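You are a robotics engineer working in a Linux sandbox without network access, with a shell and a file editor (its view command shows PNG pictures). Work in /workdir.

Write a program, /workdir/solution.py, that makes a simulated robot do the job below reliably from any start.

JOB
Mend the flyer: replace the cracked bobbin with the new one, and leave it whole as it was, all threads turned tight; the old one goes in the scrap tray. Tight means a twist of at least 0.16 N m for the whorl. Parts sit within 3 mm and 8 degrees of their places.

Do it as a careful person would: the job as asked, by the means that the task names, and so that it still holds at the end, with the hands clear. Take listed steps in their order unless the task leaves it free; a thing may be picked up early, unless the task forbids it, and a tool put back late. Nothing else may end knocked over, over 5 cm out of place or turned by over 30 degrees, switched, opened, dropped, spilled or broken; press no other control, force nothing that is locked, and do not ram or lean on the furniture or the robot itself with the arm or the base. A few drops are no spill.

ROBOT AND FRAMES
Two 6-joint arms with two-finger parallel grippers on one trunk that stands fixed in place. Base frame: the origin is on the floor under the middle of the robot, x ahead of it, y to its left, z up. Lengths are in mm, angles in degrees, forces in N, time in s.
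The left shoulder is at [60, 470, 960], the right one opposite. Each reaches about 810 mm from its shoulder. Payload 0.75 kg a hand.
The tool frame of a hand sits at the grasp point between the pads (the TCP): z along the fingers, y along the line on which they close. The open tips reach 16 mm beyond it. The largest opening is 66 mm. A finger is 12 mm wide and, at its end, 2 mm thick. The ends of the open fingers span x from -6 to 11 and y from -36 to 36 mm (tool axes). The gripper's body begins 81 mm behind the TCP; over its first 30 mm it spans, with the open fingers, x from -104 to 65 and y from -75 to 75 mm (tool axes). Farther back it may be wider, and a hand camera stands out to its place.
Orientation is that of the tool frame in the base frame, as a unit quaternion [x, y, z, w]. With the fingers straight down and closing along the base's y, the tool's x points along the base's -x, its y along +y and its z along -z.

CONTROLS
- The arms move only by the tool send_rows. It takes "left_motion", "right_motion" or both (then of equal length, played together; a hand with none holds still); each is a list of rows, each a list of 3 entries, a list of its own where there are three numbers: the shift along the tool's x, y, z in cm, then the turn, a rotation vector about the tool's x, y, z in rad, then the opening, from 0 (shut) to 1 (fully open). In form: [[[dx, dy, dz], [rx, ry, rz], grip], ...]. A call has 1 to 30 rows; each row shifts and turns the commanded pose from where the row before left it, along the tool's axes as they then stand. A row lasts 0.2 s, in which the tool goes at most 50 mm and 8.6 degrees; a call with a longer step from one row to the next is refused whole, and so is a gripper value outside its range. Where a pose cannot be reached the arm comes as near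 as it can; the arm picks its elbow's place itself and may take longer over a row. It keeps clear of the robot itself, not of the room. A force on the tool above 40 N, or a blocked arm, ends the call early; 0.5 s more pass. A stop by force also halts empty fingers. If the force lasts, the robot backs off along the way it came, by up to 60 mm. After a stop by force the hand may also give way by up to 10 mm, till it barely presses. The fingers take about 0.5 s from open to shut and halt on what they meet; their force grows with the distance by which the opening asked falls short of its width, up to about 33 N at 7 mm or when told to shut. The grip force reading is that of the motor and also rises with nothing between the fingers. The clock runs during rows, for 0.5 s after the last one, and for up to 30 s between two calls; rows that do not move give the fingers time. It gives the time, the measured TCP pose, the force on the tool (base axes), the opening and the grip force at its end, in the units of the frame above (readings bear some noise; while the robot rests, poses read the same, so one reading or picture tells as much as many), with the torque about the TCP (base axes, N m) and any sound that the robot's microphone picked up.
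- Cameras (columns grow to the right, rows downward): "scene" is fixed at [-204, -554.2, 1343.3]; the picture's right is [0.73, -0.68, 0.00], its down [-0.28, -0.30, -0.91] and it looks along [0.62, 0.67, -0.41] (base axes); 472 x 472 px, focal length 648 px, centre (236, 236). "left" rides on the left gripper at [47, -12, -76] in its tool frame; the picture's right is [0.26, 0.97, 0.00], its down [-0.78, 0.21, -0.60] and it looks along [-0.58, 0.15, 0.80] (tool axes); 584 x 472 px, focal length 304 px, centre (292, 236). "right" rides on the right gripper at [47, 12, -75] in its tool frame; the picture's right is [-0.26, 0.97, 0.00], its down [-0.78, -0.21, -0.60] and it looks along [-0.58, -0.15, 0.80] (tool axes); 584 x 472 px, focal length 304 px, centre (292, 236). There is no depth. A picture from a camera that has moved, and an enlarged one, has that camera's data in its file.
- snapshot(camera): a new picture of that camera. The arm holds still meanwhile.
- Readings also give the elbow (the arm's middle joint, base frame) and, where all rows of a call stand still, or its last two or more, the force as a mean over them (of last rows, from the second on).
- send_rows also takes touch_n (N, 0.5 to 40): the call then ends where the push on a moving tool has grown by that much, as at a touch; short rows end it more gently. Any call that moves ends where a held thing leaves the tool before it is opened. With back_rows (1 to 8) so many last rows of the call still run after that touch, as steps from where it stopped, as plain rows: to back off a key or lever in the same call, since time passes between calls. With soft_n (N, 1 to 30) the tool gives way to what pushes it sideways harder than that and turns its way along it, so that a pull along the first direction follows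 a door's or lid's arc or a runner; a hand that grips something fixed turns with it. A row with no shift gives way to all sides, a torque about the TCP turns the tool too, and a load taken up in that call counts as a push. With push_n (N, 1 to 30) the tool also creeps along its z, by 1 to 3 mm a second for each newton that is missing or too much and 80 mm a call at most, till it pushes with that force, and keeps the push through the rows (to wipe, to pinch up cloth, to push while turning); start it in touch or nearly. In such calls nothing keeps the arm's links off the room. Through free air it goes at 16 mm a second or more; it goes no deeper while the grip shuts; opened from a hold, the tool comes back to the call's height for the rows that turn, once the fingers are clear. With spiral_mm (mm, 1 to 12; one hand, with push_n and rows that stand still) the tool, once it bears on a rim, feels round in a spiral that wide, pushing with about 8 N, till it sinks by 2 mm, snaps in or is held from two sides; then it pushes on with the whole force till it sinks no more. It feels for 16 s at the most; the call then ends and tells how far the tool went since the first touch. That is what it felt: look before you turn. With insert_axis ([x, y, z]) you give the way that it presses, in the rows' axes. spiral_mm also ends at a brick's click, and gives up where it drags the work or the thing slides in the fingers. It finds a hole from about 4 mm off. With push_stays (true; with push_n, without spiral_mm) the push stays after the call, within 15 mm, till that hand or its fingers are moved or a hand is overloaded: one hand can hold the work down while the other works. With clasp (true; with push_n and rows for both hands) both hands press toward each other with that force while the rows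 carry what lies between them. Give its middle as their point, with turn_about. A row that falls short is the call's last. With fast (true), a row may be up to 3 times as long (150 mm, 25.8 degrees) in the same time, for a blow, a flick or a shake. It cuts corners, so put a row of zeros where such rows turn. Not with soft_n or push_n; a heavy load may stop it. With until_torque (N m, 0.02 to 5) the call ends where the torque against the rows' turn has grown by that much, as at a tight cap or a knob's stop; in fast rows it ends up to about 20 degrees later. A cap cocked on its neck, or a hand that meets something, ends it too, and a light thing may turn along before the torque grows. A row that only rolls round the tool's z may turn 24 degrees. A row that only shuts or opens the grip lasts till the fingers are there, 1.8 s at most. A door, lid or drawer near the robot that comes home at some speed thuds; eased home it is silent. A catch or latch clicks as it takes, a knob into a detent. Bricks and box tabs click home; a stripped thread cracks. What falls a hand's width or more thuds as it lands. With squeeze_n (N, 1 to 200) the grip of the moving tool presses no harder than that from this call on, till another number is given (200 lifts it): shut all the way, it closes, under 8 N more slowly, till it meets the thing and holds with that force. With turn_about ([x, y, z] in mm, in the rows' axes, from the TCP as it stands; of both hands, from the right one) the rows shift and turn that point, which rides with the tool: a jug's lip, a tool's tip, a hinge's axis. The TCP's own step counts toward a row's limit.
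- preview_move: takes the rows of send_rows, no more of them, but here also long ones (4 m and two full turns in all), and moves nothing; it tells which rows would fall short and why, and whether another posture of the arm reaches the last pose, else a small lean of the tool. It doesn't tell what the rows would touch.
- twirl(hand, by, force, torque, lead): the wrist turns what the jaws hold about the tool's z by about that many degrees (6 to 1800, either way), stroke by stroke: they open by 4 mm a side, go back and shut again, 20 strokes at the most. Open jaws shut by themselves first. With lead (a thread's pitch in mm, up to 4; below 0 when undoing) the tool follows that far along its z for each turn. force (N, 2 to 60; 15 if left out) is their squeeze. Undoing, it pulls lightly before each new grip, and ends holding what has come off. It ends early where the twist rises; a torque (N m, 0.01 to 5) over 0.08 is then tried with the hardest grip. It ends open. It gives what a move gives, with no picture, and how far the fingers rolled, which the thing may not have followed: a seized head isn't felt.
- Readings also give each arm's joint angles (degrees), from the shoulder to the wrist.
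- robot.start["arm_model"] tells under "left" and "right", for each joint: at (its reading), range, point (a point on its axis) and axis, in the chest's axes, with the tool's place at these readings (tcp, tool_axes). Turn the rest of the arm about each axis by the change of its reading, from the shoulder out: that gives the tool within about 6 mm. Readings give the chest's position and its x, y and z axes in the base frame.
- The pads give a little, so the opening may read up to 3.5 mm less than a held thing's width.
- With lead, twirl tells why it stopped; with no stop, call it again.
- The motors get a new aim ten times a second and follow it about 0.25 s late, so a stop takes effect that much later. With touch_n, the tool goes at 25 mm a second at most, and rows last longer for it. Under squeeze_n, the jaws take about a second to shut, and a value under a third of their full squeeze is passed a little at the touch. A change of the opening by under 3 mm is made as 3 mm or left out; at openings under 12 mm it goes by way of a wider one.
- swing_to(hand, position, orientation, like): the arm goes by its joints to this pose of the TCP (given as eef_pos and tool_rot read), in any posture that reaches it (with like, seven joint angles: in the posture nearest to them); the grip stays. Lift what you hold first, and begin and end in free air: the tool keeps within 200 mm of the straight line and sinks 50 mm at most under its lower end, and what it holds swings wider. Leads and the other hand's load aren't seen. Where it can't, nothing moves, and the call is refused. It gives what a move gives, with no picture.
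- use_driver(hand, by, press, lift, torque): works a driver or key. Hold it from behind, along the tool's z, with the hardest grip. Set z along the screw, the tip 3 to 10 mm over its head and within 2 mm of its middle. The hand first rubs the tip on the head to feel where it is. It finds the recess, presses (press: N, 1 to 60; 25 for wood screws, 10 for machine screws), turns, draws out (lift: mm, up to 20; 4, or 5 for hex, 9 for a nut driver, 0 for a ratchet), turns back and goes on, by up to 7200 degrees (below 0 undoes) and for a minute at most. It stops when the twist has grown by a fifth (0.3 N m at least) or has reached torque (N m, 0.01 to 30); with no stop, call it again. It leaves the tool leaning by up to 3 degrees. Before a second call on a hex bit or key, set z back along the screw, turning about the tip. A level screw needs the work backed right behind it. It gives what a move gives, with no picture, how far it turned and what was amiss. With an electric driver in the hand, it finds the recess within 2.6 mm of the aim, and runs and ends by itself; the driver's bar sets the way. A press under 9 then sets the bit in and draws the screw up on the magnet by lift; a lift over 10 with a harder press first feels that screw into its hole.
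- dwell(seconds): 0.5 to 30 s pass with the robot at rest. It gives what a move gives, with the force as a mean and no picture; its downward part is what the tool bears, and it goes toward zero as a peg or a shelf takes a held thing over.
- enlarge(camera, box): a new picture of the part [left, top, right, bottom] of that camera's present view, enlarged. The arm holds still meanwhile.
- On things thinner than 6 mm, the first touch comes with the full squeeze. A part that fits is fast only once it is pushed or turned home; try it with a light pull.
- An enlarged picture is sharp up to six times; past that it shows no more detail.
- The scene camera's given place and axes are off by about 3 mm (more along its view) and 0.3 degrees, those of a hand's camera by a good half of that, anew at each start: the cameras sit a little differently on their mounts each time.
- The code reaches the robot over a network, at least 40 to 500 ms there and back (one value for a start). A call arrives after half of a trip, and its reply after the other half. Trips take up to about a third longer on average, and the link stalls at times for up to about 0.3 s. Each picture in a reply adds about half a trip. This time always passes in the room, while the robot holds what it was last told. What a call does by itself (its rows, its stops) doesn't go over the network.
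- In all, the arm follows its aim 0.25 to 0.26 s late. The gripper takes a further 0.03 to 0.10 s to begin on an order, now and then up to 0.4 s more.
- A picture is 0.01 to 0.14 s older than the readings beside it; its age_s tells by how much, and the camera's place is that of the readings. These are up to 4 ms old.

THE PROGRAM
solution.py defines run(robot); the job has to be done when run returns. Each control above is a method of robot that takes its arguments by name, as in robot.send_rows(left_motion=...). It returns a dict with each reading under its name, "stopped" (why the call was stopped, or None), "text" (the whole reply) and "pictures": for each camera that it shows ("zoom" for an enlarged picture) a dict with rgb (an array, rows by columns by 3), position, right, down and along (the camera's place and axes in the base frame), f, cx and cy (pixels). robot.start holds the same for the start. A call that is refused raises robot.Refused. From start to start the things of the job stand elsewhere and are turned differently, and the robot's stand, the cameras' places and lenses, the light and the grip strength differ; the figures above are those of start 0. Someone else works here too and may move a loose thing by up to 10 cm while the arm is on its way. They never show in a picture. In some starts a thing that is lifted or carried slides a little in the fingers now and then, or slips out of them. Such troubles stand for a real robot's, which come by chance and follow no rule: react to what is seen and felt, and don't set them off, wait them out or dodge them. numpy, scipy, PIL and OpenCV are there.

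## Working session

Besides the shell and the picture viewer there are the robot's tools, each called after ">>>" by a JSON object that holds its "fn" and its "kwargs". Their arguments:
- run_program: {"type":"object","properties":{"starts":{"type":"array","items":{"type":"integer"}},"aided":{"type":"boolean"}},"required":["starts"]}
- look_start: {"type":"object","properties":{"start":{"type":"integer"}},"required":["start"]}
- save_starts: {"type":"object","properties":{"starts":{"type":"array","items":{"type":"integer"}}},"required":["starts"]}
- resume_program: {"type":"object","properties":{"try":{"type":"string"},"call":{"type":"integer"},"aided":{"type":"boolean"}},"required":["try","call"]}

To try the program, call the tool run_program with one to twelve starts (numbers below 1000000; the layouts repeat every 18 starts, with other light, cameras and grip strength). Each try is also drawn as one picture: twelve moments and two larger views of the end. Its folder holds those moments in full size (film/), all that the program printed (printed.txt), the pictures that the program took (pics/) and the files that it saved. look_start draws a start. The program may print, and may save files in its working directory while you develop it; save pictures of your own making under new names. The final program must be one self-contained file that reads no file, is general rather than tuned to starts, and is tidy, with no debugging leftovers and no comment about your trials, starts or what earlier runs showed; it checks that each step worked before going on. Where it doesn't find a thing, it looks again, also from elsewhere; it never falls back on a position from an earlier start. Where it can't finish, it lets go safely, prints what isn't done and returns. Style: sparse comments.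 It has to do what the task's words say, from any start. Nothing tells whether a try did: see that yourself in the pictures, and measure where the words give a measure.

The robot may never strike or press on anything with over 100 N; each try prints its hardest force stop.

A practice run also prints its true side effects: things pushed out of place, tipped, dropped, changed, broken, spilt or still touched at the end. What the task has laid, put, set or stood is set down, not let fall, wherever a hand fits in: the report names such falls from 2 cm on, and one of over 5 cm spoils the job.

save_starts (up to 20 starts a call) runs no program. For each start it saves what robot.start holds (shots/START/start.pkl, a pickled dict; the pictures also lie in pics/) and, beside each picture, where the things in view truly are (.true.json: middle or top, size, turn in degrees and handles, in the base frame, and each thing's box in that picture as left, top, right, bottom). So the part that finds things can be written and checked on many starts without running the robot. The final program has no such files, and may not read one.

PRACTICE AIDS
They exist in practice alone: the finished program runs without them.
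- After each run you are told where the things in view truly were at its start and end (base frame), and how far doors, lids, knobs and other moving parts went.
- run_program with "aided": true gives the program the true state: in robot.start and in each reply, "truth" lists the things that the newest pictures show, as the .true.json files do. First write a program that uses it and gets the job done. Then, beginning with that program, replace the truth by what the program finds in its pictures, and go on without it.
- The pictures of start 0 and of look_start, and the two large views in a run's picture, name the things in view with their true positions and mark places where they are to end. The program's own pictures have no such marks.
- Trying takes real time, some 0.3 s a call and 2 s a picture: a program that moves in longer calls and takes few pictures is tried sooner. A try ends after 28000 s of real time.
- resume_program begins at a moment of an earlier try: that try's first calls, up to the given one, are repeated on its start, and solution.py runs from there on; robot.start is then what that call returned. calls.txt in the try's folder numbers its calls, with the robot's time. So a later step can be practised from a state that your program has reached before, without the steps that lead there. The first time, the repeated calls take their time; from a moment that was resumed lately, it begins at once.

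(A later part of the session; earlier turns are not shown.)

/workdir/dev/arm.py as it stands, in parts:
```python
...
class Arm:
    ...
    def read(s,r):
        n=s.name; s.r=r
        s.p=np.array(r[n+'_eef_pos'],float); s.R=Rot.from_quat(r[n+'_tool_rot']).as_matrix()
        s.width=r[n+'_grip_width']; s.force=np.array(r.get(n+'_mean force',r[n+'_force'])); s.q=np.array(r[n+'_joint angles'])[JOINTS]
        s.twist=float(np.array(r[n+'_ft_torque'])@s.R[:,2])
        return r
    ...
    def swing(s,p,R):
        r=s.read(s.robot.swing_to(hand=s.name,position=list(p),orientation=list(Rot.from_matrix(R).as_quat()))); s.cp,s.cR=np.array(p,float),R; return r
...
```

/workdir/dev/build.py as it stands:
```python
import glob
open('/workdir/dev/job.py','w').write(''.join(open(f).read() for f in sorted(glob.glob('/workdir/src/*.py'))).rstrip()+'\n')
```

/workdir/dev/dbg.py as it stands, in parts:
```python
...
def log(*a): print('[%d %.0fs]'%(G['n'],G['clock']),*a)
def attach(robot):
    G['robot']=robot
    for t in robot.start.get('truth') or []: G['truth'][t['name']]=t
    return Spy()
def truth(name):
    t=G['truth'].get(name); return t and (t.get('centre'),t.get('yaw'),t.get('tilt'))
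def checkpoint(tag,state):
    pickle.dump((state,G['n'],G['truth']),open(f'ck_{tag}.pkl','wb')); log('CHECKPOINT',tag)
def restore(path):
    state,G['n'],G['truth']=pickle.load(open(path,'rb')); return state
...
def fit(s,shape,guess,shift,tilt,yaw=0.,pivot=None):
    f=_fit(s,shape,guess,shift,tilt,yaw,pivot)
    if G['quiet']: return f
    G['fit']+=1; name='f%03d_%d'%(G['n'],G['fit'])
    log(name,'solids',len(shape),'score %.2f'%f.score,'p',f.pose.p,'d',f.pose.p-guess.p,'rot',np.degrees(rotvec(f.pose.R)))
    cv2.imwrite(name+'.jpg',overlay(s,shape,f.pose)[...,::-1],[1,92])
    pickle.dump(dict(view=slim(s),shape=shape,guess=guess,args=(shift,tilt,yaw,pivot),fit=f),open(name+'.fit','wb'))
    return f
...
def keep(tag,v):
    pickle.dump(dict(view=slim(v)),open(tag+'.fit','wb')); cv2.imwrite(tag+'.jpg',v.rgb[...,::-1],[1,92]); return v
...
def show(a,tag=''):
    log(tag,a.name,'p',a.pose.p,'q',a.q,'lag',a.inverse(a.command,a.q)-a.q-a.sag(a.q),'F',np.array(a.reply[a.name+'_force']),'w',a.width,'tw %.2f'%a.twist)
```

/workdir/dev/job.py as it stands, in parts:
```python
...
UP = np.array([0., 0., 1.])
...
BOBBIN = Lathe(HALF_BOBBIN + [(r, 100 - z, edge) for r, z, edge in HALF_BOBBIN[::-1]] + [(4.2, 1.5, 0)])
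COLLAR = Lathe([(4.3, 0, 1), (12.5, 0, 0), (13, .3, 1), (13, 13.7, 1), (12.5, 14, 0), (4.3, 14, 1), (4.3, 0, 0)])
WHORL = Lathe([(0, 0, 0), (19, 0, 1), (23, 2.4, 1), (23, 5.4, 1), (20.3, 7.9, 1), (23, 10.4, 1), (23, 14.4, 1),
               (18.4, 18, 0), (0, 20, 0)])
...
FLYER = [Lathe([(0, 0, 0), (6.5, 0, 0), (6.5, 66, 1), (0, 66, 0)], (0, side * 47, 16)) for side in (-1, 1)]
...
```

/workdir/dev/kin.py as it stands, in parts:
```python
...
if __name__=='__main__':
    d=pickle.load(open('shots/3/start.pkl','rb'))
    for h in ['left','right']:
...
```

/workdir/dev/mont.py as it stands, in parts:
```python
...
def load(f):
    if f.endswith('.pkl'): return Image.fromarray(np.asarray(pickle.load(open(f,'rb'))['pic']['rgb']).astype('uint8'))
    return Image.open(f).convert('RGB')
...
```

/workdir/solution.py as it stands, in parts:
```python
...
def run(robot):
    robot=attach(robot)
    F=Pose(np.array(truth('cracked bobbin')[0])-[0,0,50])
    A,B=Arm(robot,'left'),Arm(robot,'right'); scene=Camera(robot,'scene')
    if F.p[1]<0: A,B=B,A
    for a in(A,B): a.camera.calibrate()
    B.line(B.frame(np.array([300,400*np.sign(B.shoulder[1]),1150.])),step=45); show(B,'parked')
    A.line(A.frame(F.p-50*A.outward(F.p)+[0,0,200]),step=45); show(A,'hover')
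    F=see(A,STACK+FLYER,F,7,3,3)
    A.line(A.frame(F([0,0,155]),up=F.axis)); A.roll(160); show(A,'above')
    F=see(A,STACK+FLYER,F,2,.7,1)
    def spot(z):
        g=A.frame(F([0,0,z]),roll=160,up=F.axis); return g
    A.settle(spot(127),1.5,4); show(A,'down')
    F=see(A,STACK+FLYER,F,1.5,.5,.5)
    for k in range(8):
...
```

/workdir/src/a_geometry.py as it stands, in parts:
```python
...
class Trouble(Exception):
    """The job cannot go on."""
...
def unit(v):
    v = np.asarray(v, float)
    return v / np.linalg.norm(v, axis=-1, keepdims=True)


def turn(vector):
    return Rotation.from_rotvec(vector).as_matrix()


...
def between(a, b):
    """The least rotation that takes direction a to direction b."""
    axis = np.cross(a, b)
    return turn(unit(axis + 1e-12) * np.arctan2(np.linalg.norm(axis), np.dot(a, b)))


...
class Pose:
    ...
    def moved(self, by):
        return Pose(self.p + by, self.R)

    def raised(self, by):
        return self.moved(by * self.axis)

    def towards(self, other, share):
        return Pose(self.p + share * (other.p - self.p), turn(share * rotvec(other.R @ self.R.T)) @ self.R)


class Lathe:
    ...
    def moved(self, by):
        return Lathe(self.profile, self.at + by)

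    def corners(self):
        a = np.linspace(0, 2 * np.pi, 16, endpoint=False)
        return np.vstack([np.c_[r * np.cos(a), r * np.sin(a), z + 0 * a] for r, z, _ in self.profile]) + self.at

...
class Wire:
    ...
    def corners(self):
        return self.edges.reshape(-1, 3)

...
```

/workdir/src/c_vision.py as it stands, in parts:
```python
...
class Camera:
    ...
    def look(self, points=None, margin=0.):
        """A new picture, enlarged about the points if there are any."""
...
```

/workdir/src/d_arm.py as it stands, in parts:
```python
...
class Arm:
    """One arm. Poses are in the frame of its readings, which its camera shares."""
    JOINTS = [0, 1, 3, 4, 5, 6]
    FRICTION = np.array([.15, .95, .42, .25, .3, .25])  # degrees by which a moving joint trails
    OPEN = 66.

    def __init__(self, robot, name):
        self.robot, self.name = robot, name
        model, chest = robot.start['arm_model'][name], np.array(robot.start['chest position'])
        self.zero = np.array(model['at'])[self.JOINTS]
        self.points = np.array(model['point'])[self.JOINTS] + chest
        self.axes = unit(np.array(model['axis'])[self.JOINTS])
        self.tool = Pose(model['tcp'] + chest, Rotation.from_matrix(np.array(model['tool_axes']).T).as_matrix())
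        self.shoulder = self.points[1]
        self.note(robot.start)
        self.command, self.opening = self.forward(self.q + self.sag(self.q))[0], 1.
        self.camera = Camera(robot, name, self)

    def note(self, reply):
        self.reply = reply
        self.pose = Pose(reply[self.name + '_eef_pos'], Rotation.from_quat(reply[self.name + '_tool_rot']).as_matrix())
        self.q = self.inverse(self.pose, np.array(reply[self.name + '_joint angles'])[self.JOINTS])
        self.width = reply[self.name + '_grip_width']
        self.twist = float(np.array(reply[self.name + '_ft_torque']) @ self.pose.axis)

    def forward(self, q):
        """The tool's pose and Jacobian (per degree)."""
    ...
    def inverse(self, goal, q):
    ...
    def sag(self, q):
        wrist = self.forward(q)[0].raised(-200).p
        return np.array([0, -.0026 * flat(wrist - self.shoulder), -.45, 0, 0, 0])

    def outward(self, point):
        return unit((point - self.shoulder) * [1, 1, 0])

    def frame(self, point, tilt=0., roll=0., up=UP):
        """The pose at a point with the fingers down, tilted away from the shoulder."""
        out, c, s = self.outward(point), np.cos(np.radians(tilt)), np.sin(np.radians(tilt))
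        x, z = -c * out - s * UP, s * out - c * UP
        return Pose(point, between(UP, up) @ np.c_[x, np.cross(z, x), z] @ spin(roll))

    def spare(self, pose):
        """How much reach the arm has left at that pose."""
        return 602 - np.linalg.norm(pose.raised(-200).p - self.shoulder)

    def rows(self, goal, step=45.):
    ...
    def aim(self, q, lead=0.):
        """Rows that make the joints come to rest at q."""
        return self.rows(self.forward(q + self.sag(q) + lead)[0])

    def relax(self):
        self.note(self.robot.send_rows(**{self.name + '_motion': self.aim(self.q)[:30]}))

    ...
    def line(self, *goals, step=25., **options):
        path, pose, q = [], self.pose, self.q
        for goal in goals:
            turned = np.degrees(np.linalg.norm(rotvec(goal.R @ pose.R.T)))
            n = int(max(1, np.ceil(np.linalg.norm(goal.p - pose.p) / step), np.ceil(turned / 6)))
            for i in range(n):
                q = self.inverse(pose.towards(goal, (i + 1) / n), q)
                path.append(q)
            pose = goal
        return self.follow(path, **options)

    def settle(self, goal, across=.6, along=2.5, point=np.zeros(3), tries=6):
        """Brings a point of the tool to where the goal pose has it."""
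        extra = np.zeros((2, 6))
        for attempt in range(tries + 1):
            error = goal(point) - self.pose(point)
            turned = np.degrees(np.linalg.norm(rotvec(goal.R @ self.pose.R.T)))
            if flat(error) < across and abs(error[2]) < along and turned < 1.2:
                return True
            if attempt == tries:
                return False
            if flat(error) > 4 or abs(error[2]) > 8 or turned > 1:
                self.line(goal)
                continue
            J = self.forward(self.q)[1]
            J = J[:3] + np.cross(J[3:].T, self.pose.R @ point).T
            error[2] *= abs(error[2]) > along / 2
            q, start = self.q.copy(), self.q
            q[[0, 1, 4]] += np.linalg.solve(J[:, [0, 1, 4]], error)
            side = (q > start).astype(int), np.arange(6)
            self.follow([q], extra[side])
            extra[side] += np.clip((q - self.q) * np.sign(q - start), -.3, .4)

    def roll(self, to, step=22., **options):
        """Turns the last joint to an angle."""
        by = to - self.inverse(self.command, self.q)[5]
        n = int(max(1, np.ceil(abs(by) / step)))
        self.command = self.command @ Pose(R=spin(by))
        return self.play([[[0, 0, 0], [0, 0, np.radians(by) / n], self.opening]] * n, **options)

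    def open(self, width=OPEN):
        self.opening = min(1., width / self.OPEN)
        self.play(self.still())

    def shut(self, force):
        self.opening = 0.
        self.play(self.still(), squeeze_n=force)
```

```bash
cd /workdir; cut -c1-250 runs/011_start3/printed.txt | head -70
```

```text
[1 0s] f001_1 solids 1 score 0.89 p [ 293.09  200.85 1123.98] d [ 1.69 -1.35  0.68] rot [   0.18 -179.65   -0.72]
[2 0s] f002_2 solids 1 score 0.92 p [ 278.06  -88.14 1125.39] d [ 0.26 -2.24  2.99] rot [  -0.   -179.65    0.9 ]
[3 4s] parked right p [ 298.  -399.  1151.1] q [ 16.69 -18.56  91.65  -0.13 106.86   0.17] lag [-0.46  0.29 -0.04  0.14 -0.16 -0.22] F [-1.   0.1 -1.4] w 65.9 tw 0.01
[4 7s] hover left p [ 396.3   97.9 1035.6] q [ 47.89  31.4   49.     0.03 100.02  -0.15] lag [ 0.05 -0.04 -0.4  -0.03  0.08  0.1 ] F [-5.8  5.7 -3.5] w 65.9 tw 0.04
[5 7s] f005_3 solids 5 score 0.60 p [430.23  76.08 834.73] d [ 0.23 16.08 -3.27] rot [2.81 0.92 0.01]
[7 13s] above left p [431.8  68.5 983.2] q [  47.66   50.13   25.25   -1.29  107.91 -159.34] lag [-0.06  0.17 -1.59 -0.02  0.8  -0.63] F [ 4.8 -6.3  3.3] w 65.9 tw -0.01
[8 13s] f008_4 solids 5 score 0.55 p [431.11  71.94 837.07] d [ 0.88 -4.13  2.34] rot [ 2.9   1.06 -0.55]
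[11 18s] down left p [432.9  65.1 961.5] q [  47.77   48.11   33.31   -1.14  101.23 -159.79] lag [-0.06 -0.15 -0.18 -0.03  0.14 -0.03] F [-4.   3.4 -2.2] w 65.9 tw 0.02
[12 18s] f012_5 solids 5 score 0.58 p [431.39  71.17 836.96] d [ 0.28 -0.77 -0.11] rot [ 2.89  1.04 -0.63]
[15 24s] settled True left p [433.4  65.1 963.2] q [  47.67   47.48   34.14   -0.95  100.48 -159.82] lag [ 0.04  0.22 -0.54 -0.1   0.3  -0.01] F [ 2.  -3.1  2.1] w 65.9 tw 0.00
[15 24s] [ -0.27   0.3  126.4 ]
[16 25s] shut left p [434.7  66.  963.2] q [  47.59   47.38   34.33   -1.18  100.26 -159.72] lag [ 0.12  0.33 -0.73  0.13  0.51 -0.12] F [ 7.2 -6.7  8.5] w 44.9 tw -0.06
[17 26s] turned left p [434.8  65.8 963.3] q [  47.59   47.49   34.11   -1.18  100.38 -159.71] lag [ 0.11  0.22 -0.5   0.13  0.4   0.04] F [-0.3  2.4  1.5] w 44.9 tw -0.00
[18 26s] ([430.0, 60.0, 963.0], -90.0, 0)
[20 29s] TEXT left hand out of reach, approached as far as the arm can: row 1 (row 1: joint 6 at its end (1 is at the shoulder); short by 1.0 mm and 6.0 degrees)
[20 29s] back left p [433.9  65.  962.9] q [  47.71   47.59   34.     -1.16  100.47 -174.97] lag [-0.01  0.15 -0.46  0.09  0.36 55.63] F [-0.4  1.3 -0.8] w 59.7 tw -0.03
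[21 30s] TEXT left hand out of reach, approached as far as the arm can: row 1 (row 1: joint 6 at its end (1 is at the shoulder); short by 1.0 mm and 7.0 degrees)
[22 31s] TEXT left hand out of reach, approached as far as the arm can: row 1 (row 1: joint 6 at its end (1 is at the shoulder); short by 4.0 mm and 5.0 degrees)
[23 32s] TEXT left hand out of reach, approached as far as the arm can: row 1 (row 1: joint 6 at its end (1 is at the shoulder); short by 4.0 mm and 5.0 degrees)
[24 33s] TEXT left hand out of reach, approached as far as the arm can: row 1 (row 1: joint 6 at its end (1 is at the shoulder); short by 4.0 mm and 5.0 degrees)
[25 34s] TEXT left hand out of reach, approached as far as the arm can: row 1 (row 1: joint 6 at its end (1 is at the shoulder); short by 5.0 mm and 5.0 degrees)
[26 35s] TEXT left hand out of reach, approached as far as the arm can: row 1 (row 1: joint 6 at its end (1 is at the shoulder); short by 5.0 mm and 5.0 degrees)
[26 35s] settled False left p [428.2  61.2 958.6] q [  48.58   47.42   35.18   -1.61   99.84 -175.13] lag [-0.81  1.68 -4.39  0.37  3.08 15.28] F [ 3.9 -3.3  1.9] w 60.1 tw 0.01
[26 35s] [ -5.34  -3.88 121.91]
[27 36s] shut left p [433.4  66.1 958.5] q [  48.06   47.41   35.21   -2.25   99.85 -175.13] lag [-0.29  1.68 -4.43  1.01  3.07 15.27] F [-0.4  6.8 -0.1] w 43.7 tw -0.04
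[28 37s] turned left p [433.4  66.1 958.5] q [  48.06   47.41   35.21   -2.25   99.85 -175.13] lag [-0.29  1.68 -4.43  1.01  3.07 15.42] F [0.2 7.3 0.2] w 43.7 tw 0.02
[29 37s] ([430.0, 60.0, 963.0], -90.0, 0)
[31 40s] TEXT left hand out of reach, approached as far as the arm can: row 1 (row 1: joint 6 at its end (1 is at the shoulder); short by 10.0 mm and 22.0 degrees)
[31 40s] back left p [433.9  66.4 958.7] q [  48.     47.48   35.06   -2.25   99.94 -175.19] lag [-0.23  1.66 -4.35  0.99  3.04 55.77] F [-2.5  2.7 -1.8] w 59.7 tw 0.02
[32 41s] TEXT left hand out of reach, approached as far as the arm can: row 1 (row 1: joint 6 at its end (1 is at the shoulder); short by 2.0 mm and 7.0 degrees)
[33 42s] TEXT left hand out of reach, approached as far as the arm can: row 1 (row 1: joint 6 at its end (1 is at the shoulder); short by 5.0 mm and 5.0 degrees)
[34 43s] TEXT left hand out of reach, approached as far as the arm can: row 1 (row 1: joint 6 at its end (1 is at the shoulder); short by 6.0 mm and 5.0 degrees)
[35 44s] TEXT left hand out of reach, approached as far as the arm can: row 1 (row 1: joint 6 at its end (1 is at the shoulder); short by 6.0 mm and 5.0 degrees)
[36 45s] TEXT left hand out of reach, approached as far as the arm can: row 1 (row 1: joint 6 at its end (1 is at the shoulder); short by 6.0 mm and 5.0 degrees)
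[37 46s] TEXT left hand out of reach, approached as far as the arm can: row 1 (row 1: joint 6 at its end (1 is at the shoulder); short by 7.0 mm and 5.0 degrees)
[37 46s] settled False left p [429.7  64.1 951.4] q [  48.78   46.85   37.66   -3.05   98.13 -175.2 ] lag [-1.01  2.38 -7.36  1.81  5.12 15.34] F [ 8.3 -7.9  7. ] w 60.1 tw -0.03
[37 46s] [ -3.74  -1.33 114.6 ]
[38 52s] shut left p [430.8  65.3 952.2] q [  48.66   46.87   37.47   -3.17   98.34 -175.61] lag [-0.88  2.36 -7.17  1.92  4.92 15.75] F [ 1.7  1.1 -1. ] w 46.4 tw 0.12
[39 53s] turned left p [430.8  65.3 952.2] q [  48.66   46.87   37.47   -3.17   98.34 -175.61] lag [-0.88  2.36 -7.17  1.92  4.92 15.88] F [ 2.7  0.9 -0.6] w 46.4 tw 0.11
[40 53s] ([430.0, 60.0, 963.0], -90.0, 0)
[42 55s] TEXT left hand out of reach, approached as far as the arm can: row 1 (row 1: joint 6 at its end (1 is at the shoulder); short by 1.0 mm and 21.0 degrees)
[42 55s] back left p [428.4  62.9 952.5] q [  48.97   46.91   37.35   -3.05   98.39 -175.29] lag [-1.19  2.37 -7.12  1.78  4.92 55.83] F [-0.3  1.1 -0.1] w 60.5 tw -0.01
[43 56s] TEXT left hand out of reach, approached as far as the arm can: row 1 (row 1: joint 6 at its end (1 is at the shoulder); short by 2.0 mm and 7.0 degrees)
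[44 57s] TEXT left hand out of reach, approached as far as the arm can: row 1 (row 1: joint 6 at its end (1 is at the shoulder); short by 7.0 mm and 5.0 degrees)
[45 58s] TEXT left hand out of reach, approached as far as the arm can: row 1 (row 1: joint 6 at its end (1 is at the shoulder); short by 7.0 mm and 5.0 degrees)
[46 59s] TEXT left hand out of reach, approached as far as the arm can: row 1 (row 1: joint 6 at its end (1 is at the shoulder); short by 7.0 mm and 5.0 degrees)
[47 60s] TEXT left hand out of reach, approached as far as the arm can: row 1 (row 1: joint 6 at its end (1 is at the shoulder); short by 8.0 mm and 5.0 degrees)
[48 61s] TEXT left hand out of reach, approached as far as the arm can: row 1 (row 1: joint 6 at its end (1 is at the shoulder); short by 8.0 mm and 5.0 degrees)
[48 61s] settled False left p [425.8  62.9 951. ] q [  49.6    45.03   41.15   -4.21   95.68 -175.25] lag [ -1.82   4.34 -11.34   2.97   7.93  15.38] F [ 9.7 -6.7  8.8] w 60.8 tw 0.01
[48 61s] [ -7.62  -2.59 114.19]
[49 67s] shut left p [429.3  67.  951.4] q [  49.31   44.85   41.44   -4.94   95.63 -175.85] lag [ -1.53   4.52 -11.64   3.7    7.97  15.98] F [ 1.5  7.4 -3.1] w 46.8 tw 0.13
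[50 68s] turned left p [429.3  67.1 951.3] q [  49.3    44.82   41.52   -4.94   95.59 -175.85] lag [ -1.53   4.55 -11.71   3.7    8.02  16.11] F [10.1 -2.3  6.7] w 46.8 tw 0.12
[51 68s] ([430.0, 60.0, 963.0], -90.0, 0)
[52 69s] TEXT left hand out of reach, approached as far as the arm can: row 1 (row 1: joint 6 at its end (1 is at the shoulder); short by 3.0 mm and 6.0 degrees)
[52 69s] pull left p [429.3  67.2 951.2] q [  49.28   44.6    41.94   -4.89   95.24 -175.74] lag [ 0.05  1.01 -4.56 -0.09  3.69 -0.37] F [11.8 -4.6  9.7] w 46.8 tw 0.14
[53 70s] relaxed left p [429.4  67.3 950.9] q [  49.32   42.96   45.     -5.04   92.49 -175.63] lag [-0.04  1.63 -3.06  0.15  2.75 -0.11] F [ 9.2 -1.  15.4] w 46.8 tw 0.09
[55 72s] TEXT left hand out of reach, approached as far as the arm can: row 1 (row 1: joint 6 at its end (1 is at the shoulder); short by 1.0 mm and 20.0 degrees)
[55 72s] back left p [424.7  62.6 950.2] q [  50.02   42.82   45.39   -5.04   92.04 -175.16] lag [-0.74  1.78 -3.47  0.13  3.22 23.68] F [ 6.7 -3.6 16.1] w 60.5 tw -0.06
[56 73s] TEXT left hand out of reach, approached as far as the arm can: row 1 (row 1: joint 6 at its end (1 is at the shoulder); short by 1.0 mm and 7.0 degrees)
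[57 74s] TEXT left hand out of reach, approached as far as the arm can: row 1 (row 1: joint 6 at its end (1 is at the shoulder); short by 9.0 mm and 6.0 degrees)
[58 75s] TEXT left hand out of reach, approached as far as the arm can: row 1 (row 1: joint 6 at its end (1 is at the shoulder); short by 9.0 mm and 6.0 degrees)
[59 76s] TEXT left hand out of reach, approached as far as the arm can: row 1 (row 1: joint 6 at its end (1 is at the shoulder); short by 10.0 mm and 6.0 degrees)
[60 77s] TEXT left hand out of reach, approached as far as the arm can: row 1 (row 1: joint 6 at its end (1 is at the shoulder); short by 9.0 mm and 6.0 degrees)
[61 78s] TEXT left hand out of reach, approached as far as the arm can: row 1 (row 1: joint 6 at its end (1 is at the shoulder); short by 9.0 mm and 7.0 degrees)
[61 78s] settled False left p [424.3  62.9 949. ] q [  50.86   41.04   49.02   -7.32   88.83 -175.25] lag [ -3.08   8.45 -19.73   6.08  15.13  15.37] F [11.  -4.1 17.9] w 61.2 tw -0.00
[61 78s] [ -9.08  -2.71 112.17]
[62 84s] shut left p [428.9  67.7 949.2] q [  50.43   40.4    50.21   -8.05   87.85 -175.35] lag [ -2.65   9.09 -20.92   6.8   16.11  15.47] F [ 9.2  4.9 12.8] w 48.0 tw -0.01
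[63 85s] turned left p [428.9  67.7 949.2] q [  50.43   40.4    50.21   -8.05   87.85 -175.35] lag [ -2.65   9.09 -20.92   6.8   16.11  15.59] F [ 6.6  7.  11.9] w 48.0 tw 0.04
[64 85s] ([430.0, 60.0, 963.0], -90.0, 0)
[65 86s] TEXT left hand out of reach, approached as far as the arm can: row 1 (row 1: joint 6 at its end (1 is at the shoulder); short by 4.0 mm and 6.0 degrees)
```

```bash
cd /workdir; python3 - <<'E'
import pickle,numpy as np
d=pickle.load(open('shots/3/start.pkl','rb'))
for n in('left','right'):
    m=d['arm_model'][n]; print(m)
s=open('src/d_arm.py').read()
s=s.replace("""        self.zero = np.array(model['at'])[self.JOINTS]
""","""        self.zero = np.array(model['at'])[self.JOINTS] * self.SIGNS
""")
s=s.replace("unit(np.array(model['axis'])[self.JOINTS])","unit(np.array(model['axis'])[self.JOINTS]) * self.SIGNS[:, None]")
s=s.replace("np.array(reply[self.name + '_joint angles'])[self.JOINTS])","np.array(reply[self.name + '_joint angles'])[self.JOINTS] * self.SIGNS)")
s=s.replace("""    JOINTS = [0, 1, 3, 4, 5, 6]
""","""    JOINTS = [0, 1, 3, 4, 5, 6]
    SIGNS = np.array([1, 1, 1, 1, 1, -1])
""")
s=s.replace("""        return self.rows(self.forward(q + self.sag(q) + lead)[0])
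""","""        q = q + self.sag(q) + lead
        q[2], q[4], q[5] = max(q[2], 13), min(q[4], 124), np.clip(q[5], -172, 172)
        return self.rows(self.forward(q)[0])
""")
s=s.replace("""    def roll(self""","""    def swing(self, goal):
        q = self.inverse(goal, self.q)
        self.command = self.forward(q + self.sag(q))[0]
        self.note(self.robot.swing_to(hand=self.name, position=list(self.command.p),
                                      orientation=list(Rotation.from_matrix(self.command.R).as_quat())))

    def roll(self""")
open('src/d_arm.py','w').write(s)
s=open('solution.py').read()
s=s.replace("B.line(B.frame(np.array([300,400*np.sign(B.shoulder[1]),1150.])),step=45)","B.swing(B.frame(np.array([300,400*np.sign(B.shoulder[1]),1150.])))")
s=s.replace("A.line(A.frame(F.p-50*A.outward(F.p)+[0,0,200]),step=45)","A.swing(A.frame(F.p-50*A.outward(F.p)+[0,0,200]))")
open('solution.py','w').write(s)
E
python3 dev/build.py
```

```text
{'at': [49.18, 0.76, 0.0, 77.0, 0.01, 102.94, 49.18], 'range': [[-175.0, 175.0], [-104.0, 70.0], [0.0, 0.0], [2.0, 178.0], [-175.0, 175.0], [-105.0, 126.0], [-175.0, 175.0]], 'point': [[60.0, 470.0, -48.0], [60.0, 470.0, 0.0], [60.0, 470.0, 0.0], [101.5, 421.9, 299.2], [229.3, 274.0, 341.6], [293.1, 200.1, 362.8], [292.3, 201.0, 258.1]], 'axis': [[0.0, 0.0, -1.0], [0.7568, 0.6536, 0.0], [0.0, 0.0, 0.0], [0.7568, 0.6536, 0.0], [-0.6388, 0.7396, -0.2121], [0.7568, 0.6536, -0.0002], [0.0081, -0.0089, 0.9999]], 'slides': [False, False, False, False, False, False, False], 'tcp': [291.6, 201.8, 163.1], 'tool_axes': [[-1.0, -0.0007, 0.0073], [-0.0006, 1.0, 0.009], [-0.0073, 0.0089, -0.9999]]}
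{'at': [60.48, 20.62, 0.0, 49.43, 0.0, 110.6, 60.45], 'range': [[-175.0, 175.0], [-104.0, 70.0], [0.0, 0.0], [2.0, 178.0], [-175.0, 175.0], [-105.0, 126.0], [-175.0, 175.0]], 'point': [[60.0, -470.0, -48.1], [60.0, -470.0, 0.0], [60.0, -470.0, 0.0], [139.5, -329.6, 259.8], [232.1, -166.0, 328.1], [278.4, -84.2, 362.2], [277.9, -85.2, 257.4]], 'axis': [[0.0, 0.0, 1.0], [-0.8702, 0.4927, 0.0], [0.0, 0.0, 0.0], [-0.8702, 0.4927, 0.0], [0.4631, 0.818, 0.3413], [-0.8702, 0.4927, -0.0001], [-0.0055, -0.0099, -0.9999]], 'slides': [False, False, False, False, False, False, False], 'tcp': [277.4, -86.1, 162.5], 'tool_axes': [[-1.0, 0.0003, 0.0047], [0.0003, 1.0, -0.0099], [-0.0047, -0.0099, -0.9999]]}
```

>>> {"fn": "run_program", "kwargs": {"starts": [3], "aided": true}}

```text
start 3: the program ran to its end; ended at 76 s after 44 calls; force stops 0; side effects: flyer old is still touched; flyer whorl is still touched; picture: runs/012_start3/film.png
truly, at the start (base frame, mm): new bobbin middle [514.0, 253.0, 830.0], turned 18.0 degrees; leather collar middle [430.0, 60.0, 945.0], turned -90.0 degrees; whorl middle [430.0, 60.0, 963.0], turned -90.0 degrees; cracked bobbin middle [430.0, 60.0, 888.0], turned -90.0 degrees; scrap tray inside top [415.0, -105.0, 784.0], turned -90.0 degrees; scrap tray middle [415.0, -105.0, 795.0], turned -90.0 degrees; cake of yarn middle [480.0, -285.0, 807.0], turned -90.0 degrees; woven place mat middle [510.0, 374.0, 781.0], its own corners [[661.0, 318.0, 781.0], [660.0, 320.0, 783.0], [362.0, 322.0, 783.0], [361.0, 321.0, 781.0]], 52% lying open
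truly, at the end (base frame, mm): new bobbin middle [514.0, 253.0, 830.0], turned 18.0 degrees; leather collar middle [430.0, 61.0, 945.0], turned -90.0 degrees; whorl middle [414.0, 82.0, 954.0], turned 51.0 degrees; cracked bobbin middle [430.0, 61.0, 888.0], turned -90.0 degrees; scrap tray inside top [415.0, -105.0, 784.0], turned -90.0 degrees; scrap tray middle [415.0, -105.0, 795.0], turned -90.0 degrees; fourth handwork table drawer middle [500.0, 171.0, 655.0], slid to 0.0 (shut 0.0, open 340.0); yarn winder crank middle [650.0, -165.0, 882.0], turned to 0.0 degrees (shut 0.0, open 360.0); cone of yarn middle [710.0, 240.0, 871.0], turned -90.0 degrees; woven place mat middle [510.0, 374.0, 781.0], its own corners [[661.0, 318.0, 781.0], [660.0, 320.0, 783.0], [362.0, 322.0, 783.0], [361.0, 321.0, 781.0]], 52% lying open; cake of yarn middle [440.0, -405.0, 807.0], turned -90.0 degrees; fifth handwork table drawer middle [501.0, -135.0, 655.0], slid to 0.0 (shut 0.0, open 340.0); cake of yarn middle [480.0, -285.0, 807.0], turned -90.0 degrees
truly, parts that move: yarn winder crank turns from 0 (shut) to 360 (open) degrees: 0 at the start, 0 to 0 on the way, 0 at the end; fourth handwork table drawer slides from 0 (shut) to 340 (open) mm: 0 at the start, 0 to 0 on the way, 0 at the end; fifth handwork table drawer slides from 0 (shut) to 340 (open) mm: 0 at the start, 0 to 0 on the way, 0 at the end
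0, 60.0, 966.0], 136.0, 0)
[26 47s] back left p [433.3  65.3 964.9] q [ 47.74  48.    32.84  -1.16 101.55 159.23] lag [-0.03  0.29 -0.34  0.05  0.21  0.78] F [ 3.1 -2.5  1.2] w 60.5 tw 0.00
[26 47s] settled True left p [433.3  65.3 964.9] q [ 47.74  48.    32.84  -1.16 101.55 159.23] lag [-0.03  0.29 -0.34  0.05  0.21  0.78] F [ 3.1 -2.5  1.2] w 60.5 tw 0.00
[26 47s] [ -0.24   0.09 128.1 ]
[27 49s] shut left p [434.   66.  964.2] q [ 47.64  47.92  33.14  -1.18 101.33 159.79] lag [ 0.07  0.38 -0.64  0.06  0.43  0.21] F [ 6.7 -6.5  7.7] w 43.7 tw -0.08
[28 52s] turned left p [433.9  65.5 965.4] q [  47.69   48.32   32.15   -1.18  102.01 -159.12] lag [ 0.01 -0.04  0.39  0.1  -0.27 -0.88] F [ 1.  -1.4  3.9] w 43.7 tw 0.06
[29 52s] ([430.0, 60.0, 967.0], 95.0, 0)
[30 54s] pull left p [434.8  64.3 967.9] q [  47.71   52.78   23.15   -1.23  107.96 -158.87] lag [ 0.01 -2.23  2.02  0.03 -1.2  -0.19] F [-1.1 -0.2 -8.2] w 43.7 tw 0.01
[31 56s] relaxed left p [434.7  64.5 967.8] q [  47.67   52.19   24.32   -1.14  107.25 -158.87] lag [ 0.04  0.59 -1.16 -0.09  0.71  0.  ] F [ 1.6 -1.6 -1.2] w 43.7 tw 0.01
[33 60s] back left p [434.6  64.8 968.6] q [ 47.7   51.96  24.6   -1.28 107.13 159.28] lag [ 0.01  0.85 -1.51  0.01  0.86  0.73] F [ 1.5 -1.5  0.7] w 59.7 tw -0.02
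[36 65s] settled True left p [434.1  64.6 967.5] q [ 47.66  48.54  31.32  -0.99 102.4  160.12] lag [ 0.03 -0.31  0.46 -0.06 -0.15 -0.04] F [-3.1  3.4 -3.3] w 59.7 tw -0.01
[36 65s] [  0.51  -0.47 130.74]
[37 67s] shut left p [434.8  65.6 967.4] q [ 47.57  48.51  31.4   -1.09 102.41 160.  ] lag [ 0.12 -0.28  0.38  0.04 -0.16  0.08] F [ 5.1 -4.2  2.6] w 44.9 tw -0.00
[38 70s] turned left p [434.1  65.2 968.3] q [  47.67   48.32   31.58   -1.12  102.33 -159.27] lag [ 0.01 -0.11  0.23  0.1  -0.1  -0.73] F [-4.5  4.5 -0.1] w 44.9 tw -0.00
[39 70s] ([430.0, 60.0, 968.0], 55.0, 0)
[40 72s] pull left p [435.1  64.8 980.6] q [  47.65   51.     24.05   -1.23  107.33 -159.38] lag [ 0.05 -0.26  0.18  0.09 -0.05  0.18] F [ 4.1 -5.   2.2] w 44.9 tw -0.04
[40 72s] CHECKPOINT free
[41 74s] up left p [421.6  80.9 956.5] q [  47.66   58.45   15.09   -1.65  118.98 -159.88] lag [ 0.15  1.81 -1.53  0.3   1.14  0.16] F [ 2.8 -1.3  9.6] w 44.9 tw -0.05
[42 74s] ([414.0, 82.0, 954.0], 51.0, 47)
[43 74s] f043_6 solids 1 score 0.20 p [418.28  84.99 943.95] d [-1.66  1.78  0.13] rot [ 10.81  16.77 -66.02]
[44 74s] f044_7 solids 4 score 0.51 p [430.59  70.59 837.65] d [-0.63 -1.06  0.67] rot [ 2.43  1.12 -0.63]
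[44 74s] CHECKPOINT up
```

```bash
cd /workdir; cut -c1-230 runs/012_start3/printed.txt | head -70
```

```text
[1 0s] f001_1 solids 1 score 0.89 p [ 293.09  200.95 1123.97] d [ 1.69 -1.25  0.67] rot [   0.18 -179.65   -0.72]
[2 0s] f002_2 solids 1 score 0.92 p [ 278.06  -88.14 1125.49] d [ 0.26 -2.24  3.09] rot [  -0.   -179.65    0.9 ]
[3 3s] parked right p [ 302.7 -398.2 1149.3] q [ 16.52 -17.58  91.15  -0.08 106.71  -0.13] lag [-0.28 -0.67  0.46  0.08 -0.02  0.18] F [4.2 1.1 3.3] w 65.9 tw 0.03
[4 5s] hover left p [ 393.2   98.5 1045.2] q [ 48.11  30.51  48.64   0.01 100.65  -0.28] lag [-0.17  0.84 -0.04 -0.01 -0.55  0.33] F [-6.   5.4 -4.2] w 65.9 tw -0.00
[5 5s] f005_3 solids 5 score 0.61 p [429.84  76.29 834.53] d [-0.16 16.29 -3.47] rot [2.79 0.93 0.07]
[7 10s] above left p [432.3  69.4 990.1] q [ 47.57  49.56  24.96  -1.33 108.1  159.34] lag [ 0.03  0.31 -0.45  0.05  0.17  0.65] F [-4.6  5.2 -2.6] w 65.9 tw 0.02
[8 10s] f008_4 solids 5 score 0.55 p [431.26  71.88 837.13] d [ 1.42 -4.41  2.6 ] rot [ 2.88  1.07 -0.62]
[9 13s] down left p [433.4  64.7 967.5] q [ 47.75  47.91  32.5   -1.12 101.66 159.93] lag [-0.04  0.77 -0.75 -0.1   0.71 -0.08] F [ 4.1 -5.2  2.4] w 65.9 tw 0.00
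[10 13s] f010_5 solids 5 score 0.58 p [431.23  71.65 836.98] d [-0.03 -0.24 -0.15] rot [ 2.88  1.05 -0.62]
[11 15s] settled True left p [433.   65.3 964.9] q [ 47.74  48.06  32.75  -1.12 101.68 159.93] lag [-0.04  0.24 -0.24 -0.    0.08 -0.01] F [-2.8  3.7 -1.2] w 65.9 tw 0.02
[11 15s] [ -0.54   0.09 128.09]
[12 16s] shut left p [434.   65.8 963.7] q [ 47.63  48.12  32.87  -1.12 101.5  159.93] lag [ 0.07  0.18 -0.36 -0.    0.26 -0.01] F [-6.4  7.1 -3.3] w 44.9 tw -0.04
[13 20s] turned left p [433.9  65.6 964.9] q [  47.71   48.49   31.93   -1.26  102.2  -159.6 ] lag [-0.01 -0.21  0.61  0.17 -0.46 -0.4 ] F [0.  0.4 2.3] w 43.7 tw 0.06
[14 20s] ([430.0, 60.0, 964.0], -143.0, 0)
[16 26s] back left p [434.   65.2 964.7] q [ 47.67  48.43  32.07  -1.1  101.99 159.18] lag [ 0.04 -0.14  0.44 -0.02 -0.22  0.82] F [-0.4  0.  -0.8] w 59.7 tw -0.00
[16 26s] settled True left p [434.   65.2 964.7] q [ 47.67  48.43  32.07  -1.1  101.99 159.18] lag [ 0.04 -0.14  0.44 -0.02 -0.22  0.82] F [-0.4  0.  -0.8] w 59.7 tw -0.00
[16 26s] [  0.46  -0.01 127.91]
[17 28s] shut left p [434.8  65.5 964.2] q [ 47.63  48.66  31.75  -1.22 102.14 160.08] lag [ 0.08 -0.36  0.76  0.1  -0.38 -0.08] F [-7.1  7.1 -4.8] w 44.9 tw 0.03
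[18 31s] turned left p [434.1  64.9 964.8] q [  47.73   48.17   32.55   -1.23  101.55 -159.17] lag [-0.03  0.11 -0.    0.15  0.2  -0.83] F [ 1.7 -1.3  0. ] w 44.9 tw -0.00
[19 31s] ([430.0, 60.0, 965.0], 177.0, 0)
[21 37s] back left p [433.8  65.2 964.8] q [ 47.74  48.32  32.27  -1.26 101.87 159.13] lag [-0.03 -0.02  0.24  0.14 -0.11  0.87] F [0.6 0.  1.5] w 59.7 tw -0.06
[21 37s] settled True left p [433.8  65.2 964.8] q [ 47.74  48.32  32.27  -1.26 101.87 159.13] lag [-0.03 -0.02  0.24  0.14 -0.11  0.87] F [0.6 0.  1.5] w 59.7 tw -0.06
[21 37s] [  0.26  -0.01 128.01]
[22 38s] shut left p [434.1  65.9 965.2] q [ 47.62  48.24  32.35  -1.12 101.9  159.95] lag [ 0.09  0.06  0.16  0.   -0.14  0.05] F [-5.2  5.8 -1.5] w 44.5 tw -0.04
[23 42s] turned left p [434.1  65.4 966. ] q [  47.7    48.08   32.48   -1.23  101.7  -159.29] lag [ 0.    0.19  0.07  0.15  0.04 -0.71] F [ 4.1 -3.2  5.4] w 44.5 tw 0.06
[24 42s] ([430.0, 60.0, 966.0], 136.0, 0)
[26 47s] back left p [433.3  65.3 964.9] q [ 47.74  48.    32.84  -1.16 101.55 159.23] lag [-0.03  0.29 -0.34  0.05  0.21  0.78] F [ 3.1 -2.5  1.2] w 60.5 tw 0.00
[26 47s] settled True left p [433.3  65.3 964.9] q [ 47.74  48.    32.84  -1.16 101.55 159.23] lag [-0.03  0.29 -0.34  0.05  0.21  0.78] F [ 3.1 -2.5  1.2] w 60.5 tw 0.00
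[26 47s] [ -0.24   0.09 128.1 ]
[27 49s] shut left p [434.   66.  964.2] q [ 47.64  47.92  33.14  -1.18 101.33 159.79] lag [ 0.07  0.38 -0.64  0.06  0.43  0.21] F [ 6.7 -6.5  7.7] w 43.7 tw -0.08
[28 52s] turned left p [433.9  65.5 965.4] q [  47.69   48.32   32.15   -1.18  102.01 -159.12] lag [ 0.01 -0.04  0.39  0.1  -0.27 -0.88] F [ 1.  -1.4  3.9] w 43.7 tw 0.06
[29 52s] ([430.0, 60.0, 967.0], 95.0, 0)
[30 54s] pull left p [434.8  64.3 967.9] q [  47.71   52.78   23.15   -1.23  107.96 -158.87] lag [ 0.01 -2.23  2.02  0.03 -1.2  -0.19] F [-1.1 -0.2 -8.2] w 43.7 tw 0.01
[31 56s] relaxed left p [434.7  64.5 967.8] q [  47.67   52.19   24.32   -1.14  107.25 -158.87] lag [ 0.04  0.59 -1.16 -0.09  0.71  0.  ] F [ 1.6 -1.6 -1.2] w 43.7 tw 0.01
[33 60s] back left p [434.6  64.8 968.6] q [ 47.7   51.96  24.6   -1.28 107.13 159.28] lag [ 0.01  0.85 -1.51  0.01  0.86  0.73] F [ 1.5 -1.5  0.7] w 59.7 tw -0.02
[36 65s] settled True left p [434.1  64.6 967.5] q [ 47.66  48.54  31.32  -0.99 102.4  160.12] lag [ 0.03 -0.31  0.46 -0.06 -0.15 -0.04] F [-3.1  3.4 -3.3] w 59.7 tw -0.01
[36 65s] [  0.51  -0.47 130.74]
[37 67s] shut left p [434.8  65.6 967.4] q [ 47.57  48.51  31.4   -1.09 102.41 160.  ] lag [ 0.12 -0.28  0.38  0.04 -0.16  0.08] F [ 5.1 -4.2  2.6] w 44.9 tw -0.00
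[38 70s] turned left p [434.1  65.2 968.3] q [  47.67   48.32   31.58   -1.12  102.33 -159.27] lag [ 0.01 -0.11  0.23  0.1  -0.1  -0.73] F [-4.5  4.5 -0.1] w 44.9 tw -0.00
[39 70s] ([430.0, 60.0, 968.0], 55.0, 0)
[40 72s] pull left p [435.1  64.8 980.6] q [  47.65   51.     24.05   -1.23  107.33 -159.38] lag [ 0.05 -0.26  0.18  0.09 -0.05  0.18] F [ 4.1 -5.   2.2] w 44.9 tw -0.04
[40 72s] CHECKPOINT free
[41 74s] up left p [421.6  80.9 956.5] q [  47.66   58.45   15.09   -1.65  118.98 -159.88] lag [ 0.15  1.81 -1.53  0.3   1.14  0.16] F [ 2.8 -1.3  9.6] w 44.9 tw -0.05
[42 74s] ([414.0, 82.0, 954.0], 51.0, 47)
[43 74s] f043_6 solids 1 score 0.20 p [418.28  84.99 943.95] d [-1.66  1.78  0.13] rot [ 10.81  16.77 -66.02]
[44 74s] f044_7 solids 4 score 0.51 p [430.59  70.59 837.65] d [-0.63 -1.06  0.67] rot [ 2.43  1.12 -0.63]
[44 74s] CHECKPOINT up
```

```bash
cd /workdir; python3 - <<'E'
s=open('src/d_arm.py').read()
s=s.replace('''        return 602 - np.linalg.norm(pose.raised(-200).p - self.shoulder)
''','''        return 599 - np.linalg.norm(pose.raised(-200).p - self.shoulder)

    def reachable(self, pose, point=np.zeros(3)):
        """The pose, leaned about a point of the tool as far as the arm's length demands."""
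        pivot = pose(point)
        for _ in range(40):
            if self.spare(pose) > -.05:
                return pose
            way = unit(np.cross(pose.axis, pose.p - self.shoulder))
            Q = turn(way * min(.05, -self.spare(pose) / 200))
            pose = Pose(pivot + Q @ (pose.p - pivot), Q @ pose.R)
        raise Trouble(f'{np.round(pivot)} is out of the {self.name} arm\\'s reach')
''')
s=s.replace("q = self.inverse(pose.towards(goal, (i + 1) / n), q)","q = self.inverse(self.reachable(pose.towards(goal, (i + 1) / n)), q)")
s=s.replace("""        extra = np.zeros((2, 6))
""","""        goal, extra = self.reachable(goal, point), np.zeros((2, 6))
""")
s=s.replace("        q = self.inverse(goal, self.q)\n        self.command","        q = self.inverse(self.reachable(goal), self.q)\n        self.command")
open('src/d_arm.py','w').write(s)
E
python3 dev/build.py
cat > solution.py <<'E'
import sys; sys.path.insert(0,'/workdir/dev')
from dbg import *
STACK=[BOBBIN,COLLAR.moved([0,0,100]),WHORL.moved([0,0,114.5])]
FLIP=np.diag([1,-1,-1])
def see(arm,shape,guess,shift,tilt,yaw=0.):
    v=arm.camera.look(guess(corners(shape)),2*shift+3)
    return v.fit(shape,guess,shift,tilt,yaw,arm.pose.p).pose
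def run(robot):
    robot=attach(robot)
    A,B,scene,F=restore('/workdir/runs/012_start3/ck_free.pkl')
    A.line(A.frame(F([0,0,162]),roll=-160,up=F.axis)); show(A,'up')
    keep('zup',scene.look(F([[0,0,130]]),30)); log(truth('whorl'))
    W=see(A,[WHORL],A.pose@Pose([0,0,13],FLIP),2.5,3); W=A.pose.inverse()@W; log('in hand',W.p,W.axis)
    S=np.array([345,215,780.])
    A.line(A.frame(np.array([370,150,1000.]),roll=-160,up=F.axis)); A.roll(0)
    A.line(A.frame(S+[0,0,60],up=F.axis)); show(A,'over spot')
    keep('own1',A.camera.look())
    W=see(A,[WHORL],A.pose@W,2.5,3); W=A.pose.inverse()@W; log('in hand',W.p,W.axis)
    for z in (30,22,16,10,4):
        A.line(A.frame(S+[0,0,z],up=F.axis)); show(A,'lower %d'%z)
    keep('zw',scene.look([S+[0,0,10]]*np.ones((1,3)),35)); log(truth('whorl'))
    A.relax(); A.open(); show(A,'opened')
    A.line(A.pose.moved([0,0,40])); show(A,'off')
    PW=see(A,[WHORL],Pose(S,between(UP,F.axis)),7,2); log(truth('whorl'))
    checkpoint('parked',(A,B,scene,F,PW))
    A.line(A.frame(S+[0,0,220]),A.frame(F([0,0,160]),up=F.axis)); show(A,'above')
    keep('zc',scene.look(F([[0,0,115]]),25))
    keep('oc',A.camera.look(F([[0,0,112]]),22))
    F=see(A,STACK[:2]+FLYER,F,2,.7,1)
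    A.open(48)
    A.settle(A.frame(F([0,0,124]),up=F.axis)@Pose([-2.5,0,0]),1,3); show(A,'near')
    F=see(A,STACK[:2]+FLYER,F,1,.5,.5)
    A.settle(A.frame(F([0,0,117]),up=F.axis)@Pose([-2.5,0,0]),1,2); show(A,'at collar'); log(F.inverse()(A.pose.p))
    A.shut(12); show(A,'shut')
    keep('zc2',scene.look(F([[0,0,115]]),25))
    A.line(A.frame(F([0,0,140]),up=F.axis),A.frame(F([0,0,160]),up=F.axis)); show(A,'up')
    C=see(A,[COLLAR],A.pose@Pose([2,0,16],FLIP),2.5,3); C=A.pose.inverse()@C; log('in hand',C.p,C.axis)
    keep('zs',scene.look(F([[0,0,115]]),25)); log(truth('leather collar'))
    S2=np.array([390,270,780.])
    A.line(A.frame(np.array([385,170,1000.]),up=F.axis),A.frame(S2+[0,0,40],up=F.axis)); show(A,'over spot')
    A.line(A.frame(S2+[0,0,8],up=F.axis)); show(A,'down')
    A.relax(); A.open(48)
    A.line(A.pose.moved([0,0,30])); A.open()
    PC=see(A,[COLLAR],Pose(S2,between(UP,F.axis)),7,2); log(truth('leather collar'))
    keep('oc2',A.camera.look(PC([[0,0,7]]),16))
    checkpoint('collar',(A,B,scene,F,PW,PC))
E
```

```text
(no output)
```

>>> {"fn": "resume_program", "kwargs": {"try": "012_start3", "call": 40, "aided": true}}

```text
start 3: the program ran to its end; ended at 128 s after 40 calls; force stops 0; side effects: none; picture: runs/013_start3/film.png
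truly, at the start (base frame, mm): new bobbin middle [514.0, 253.0, 830.0], turned 18.0 degrees; leather collar middle [430.0, 60.0, 945.0], turned -90.0 degrees; whorl middle [430.0, 60.0, 963.0], turned -90.0 degrees; cracked bobbin middle [430.0, 60.0, 888.0], turned -90.0 degrees; scrap tray inside top [415.0, -105.0, 784.0], turned -90.0 degrees; scrap tray middle [415.0, -105.0, 795.0], turned -90.0 degrees; cake of yarn middle [480.0, -285.0, 807.0], turned -90.0 degrees; woven place mat middle [510.0, 374.0, 781.0], its own corners [[661.0, 318.0, 781.0], [660.0, 320.0, 783.0], [362.0, 322.0, 783.0], [361.0, 321.0, 781.0]], 52% lying open
truly, at the end (base frame, mm): new bobbin middle [514.0, 253.0, 830.0], turned 18.0 degrees; leather collar middle [389.0, 263.0, 787.0], turned -73.0 degrees; whorl middle [345.0, 206.0, 790.0], turned -98.0 degrees; cracked bobbin middle [430.0, 60.0, 888.0], turned -90.0 degrees; scrap tray inside top [415.0, -105.0, 784.0], turned -90.0 degrees; woven place mat middle [510.0, 374.0, 781.0], its own corners [[661.0, 318.0, 781.0], [660.0, 320.0, 783.0], [362.0, 322.0, 783.0], [361.0, 321.0, 781.0]], 52% lying open; fourth handwork table drawer middle [500.0, 171.0, 655.0], slid to 0.0 (shut 0.0, open 340.0); cone of yarn middle [710.0, 240.0, 871.0], turned -90.0 degrees; scrap tray middle [415.0, -105.0, 795.0], turned -90.0 degrees; cake of yarn middle [440.0, -405.0, 807.0], turned -90.0 degrees; cake of yarn middle [480.0, -285.0, 807.0], turned -90.0 degrees; fifth handwork table drawer middle [501.0, -135.0, 655.0], slid to 0.0 (shut 0.0, open 340.0)
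truly, parts that move: yarn winder crank turns from 0 (shut) to 360 (open) degrees: 0 at the start, 0 to 0 on the way, 0 at the end; fourth handwork table drawer slides from 0 (shut) to 340 (open) mm: 0 at the start, 0 to 0 on the way, 0 at the end; fifth handwork table drawer slides from 0 (shut) to 340 (open) mm: 0 at the start, 0 to 0 on the way, 0 at the end; third handwork table drawer slides from 0 (shut) to 340 (open) mm: 0 at the start, 0 to 0 on the way, 0 at the end
eft p [347.2 213.  795.2] q [ 42.57  24.97 110.1   -1.94  47.04  -1.43] lag [ 0.    1.46  0.35 -0.04 -1.13 -0.68] F [-8.6  8.7 21.1] w 44.9 tw 0.30
[54 92s] ([345.0, 206.0, 794.0], -99.0, 1)
[56 94s] opened left p [348.1 213.3 795.6] q [ 42.5   25.   109.94  -2.09  47.21  -1.46] lag [ 0.07 -0.03  0.16  0.14 -0.17  0.03] F [-0.5  0.4 -0.2] w 65.9 tw 0.04
[57 96s] off left p [348.  212.3 834.8] q [ 42.53  20.04 108.61  -1.7   53.3   -0.97] lag [-0.03 -0.08 -0.05 -0.21  0.33 -0.2 ] F [-0.3 -1.2 -0.2] w 65.9 tw 0.00
[58 96s] f058_3 solids 1 score 0.81 p [346.82 215.01 778.86] d [ 1.82  0.01 -1.14] rot [ 2.76  0.99 -0.  ]
[58 96s] ([345.0, 206.0, 790.0], -98.0, 0)
[58 96s] CHECKPOINT parked
[59 101s] above left p [ 434.6   63.9 1000.6] q [ 47.75  46.84  28.04  -1.23 104.2    0.04] lag [ 0.06  0.16  0.45 -0.01 -0.22 -0.09] F [-2.5  2.4 -1.1] w 65.9 tw -0.04
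[62 101s] f062_4 solids 4 score 0.57 p [431.09  74.26 836.48] d [-0.14  2.62 -0.49] rot [ 2.81  0.95 -0.56]
[64 106s] near left p [434.3  67.2 961.8] q [ 47.57  47.54  34.32  -1.32 100.65  -0.14] lag [-0.01  0.77 -1.14  0.08  0.62 -0.04] F [-3.6  3.9 -2.6] w 47.6 tw 0.01
[65 106s] f065_5 solids 4 score 0.54 p [431.63  72.62 836.88] d [ 0.54 -1.65  0.4 ] rot [ 2.8   0.93 -0.67]
[67 110s] at collar left p [434.6  65.3 954.1] q [ 47.69  48.23  34.52  -1.32 100.02  -0.27] lag [-0.07  0.25 -0.39  0.13  0.14  0.04] F [-4.9  5.4 -2.9] w 47.6 tw -0.02
[67 110s] [  1.11  -1.55 117.47]
[68 112s] shut left p [434.7  64.5 957.9] q [ 47.66  48.21  33.81  -1.1  100.4   -0.26] lag [-0.04  0.27  0.32 -0.09 -0.24  0.03] F [-8.3  7.7 -3.5] w 25.0 tw -0.04
[70 114s] up left p [435.2  64.7 992.7] q [ 47.64  47.34  28.64  -1.22 103.97  -0.02] lag [ 0.1  -0.34 -0.13 -0.07  0.24 -0.03] F [ 6.  -6.7  2.8] w 25.0 tw -0.02
[71 114s] f071_6 solids 1 score 0.48 p [435.39  65.84 973.36] d [ 1.29 -0.52 -3.34] rot [ -2.83  -0.48 132.71]
[71 114s] in hand [ 0.75  0.52 19.35] [ 0.03 -0.   -1.  ]
[72 114s] ([431.0, 60.0, 984.0], -90.0, 3)
[73 119s] over spot left p [391.3 270.5 819.6] q [ 32.17  22.02 109.03  -2.75  51.11  -2.68] lag [ 0.04 -0.07  0.02  0.32  0.25  0.2 ] F [ 0.4  0.  -0.9] w 25.0 tw 0.03
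[74 121s] down left p [392.1 267.9 795.7] q [ 32.25  25.15 109.63  -2.45  46.92  -2.7 ] lag [-0.05  0.97  0.3  -0.16 -0.61 -0.07] F [-5.6  2.1 16.6] w 25.0 tw 0.08
[79 127s] f079_7 solids 1 score 0.63 p [389.25 270.95 778.69] d [-0.75  0.95 -1.31] rot [ 2.07  1.27 -0.01]
[79 127s] ([389.0, 263.0, 787.0], -73.0, 0)
[80 127s] CHECKPOINT collar
```

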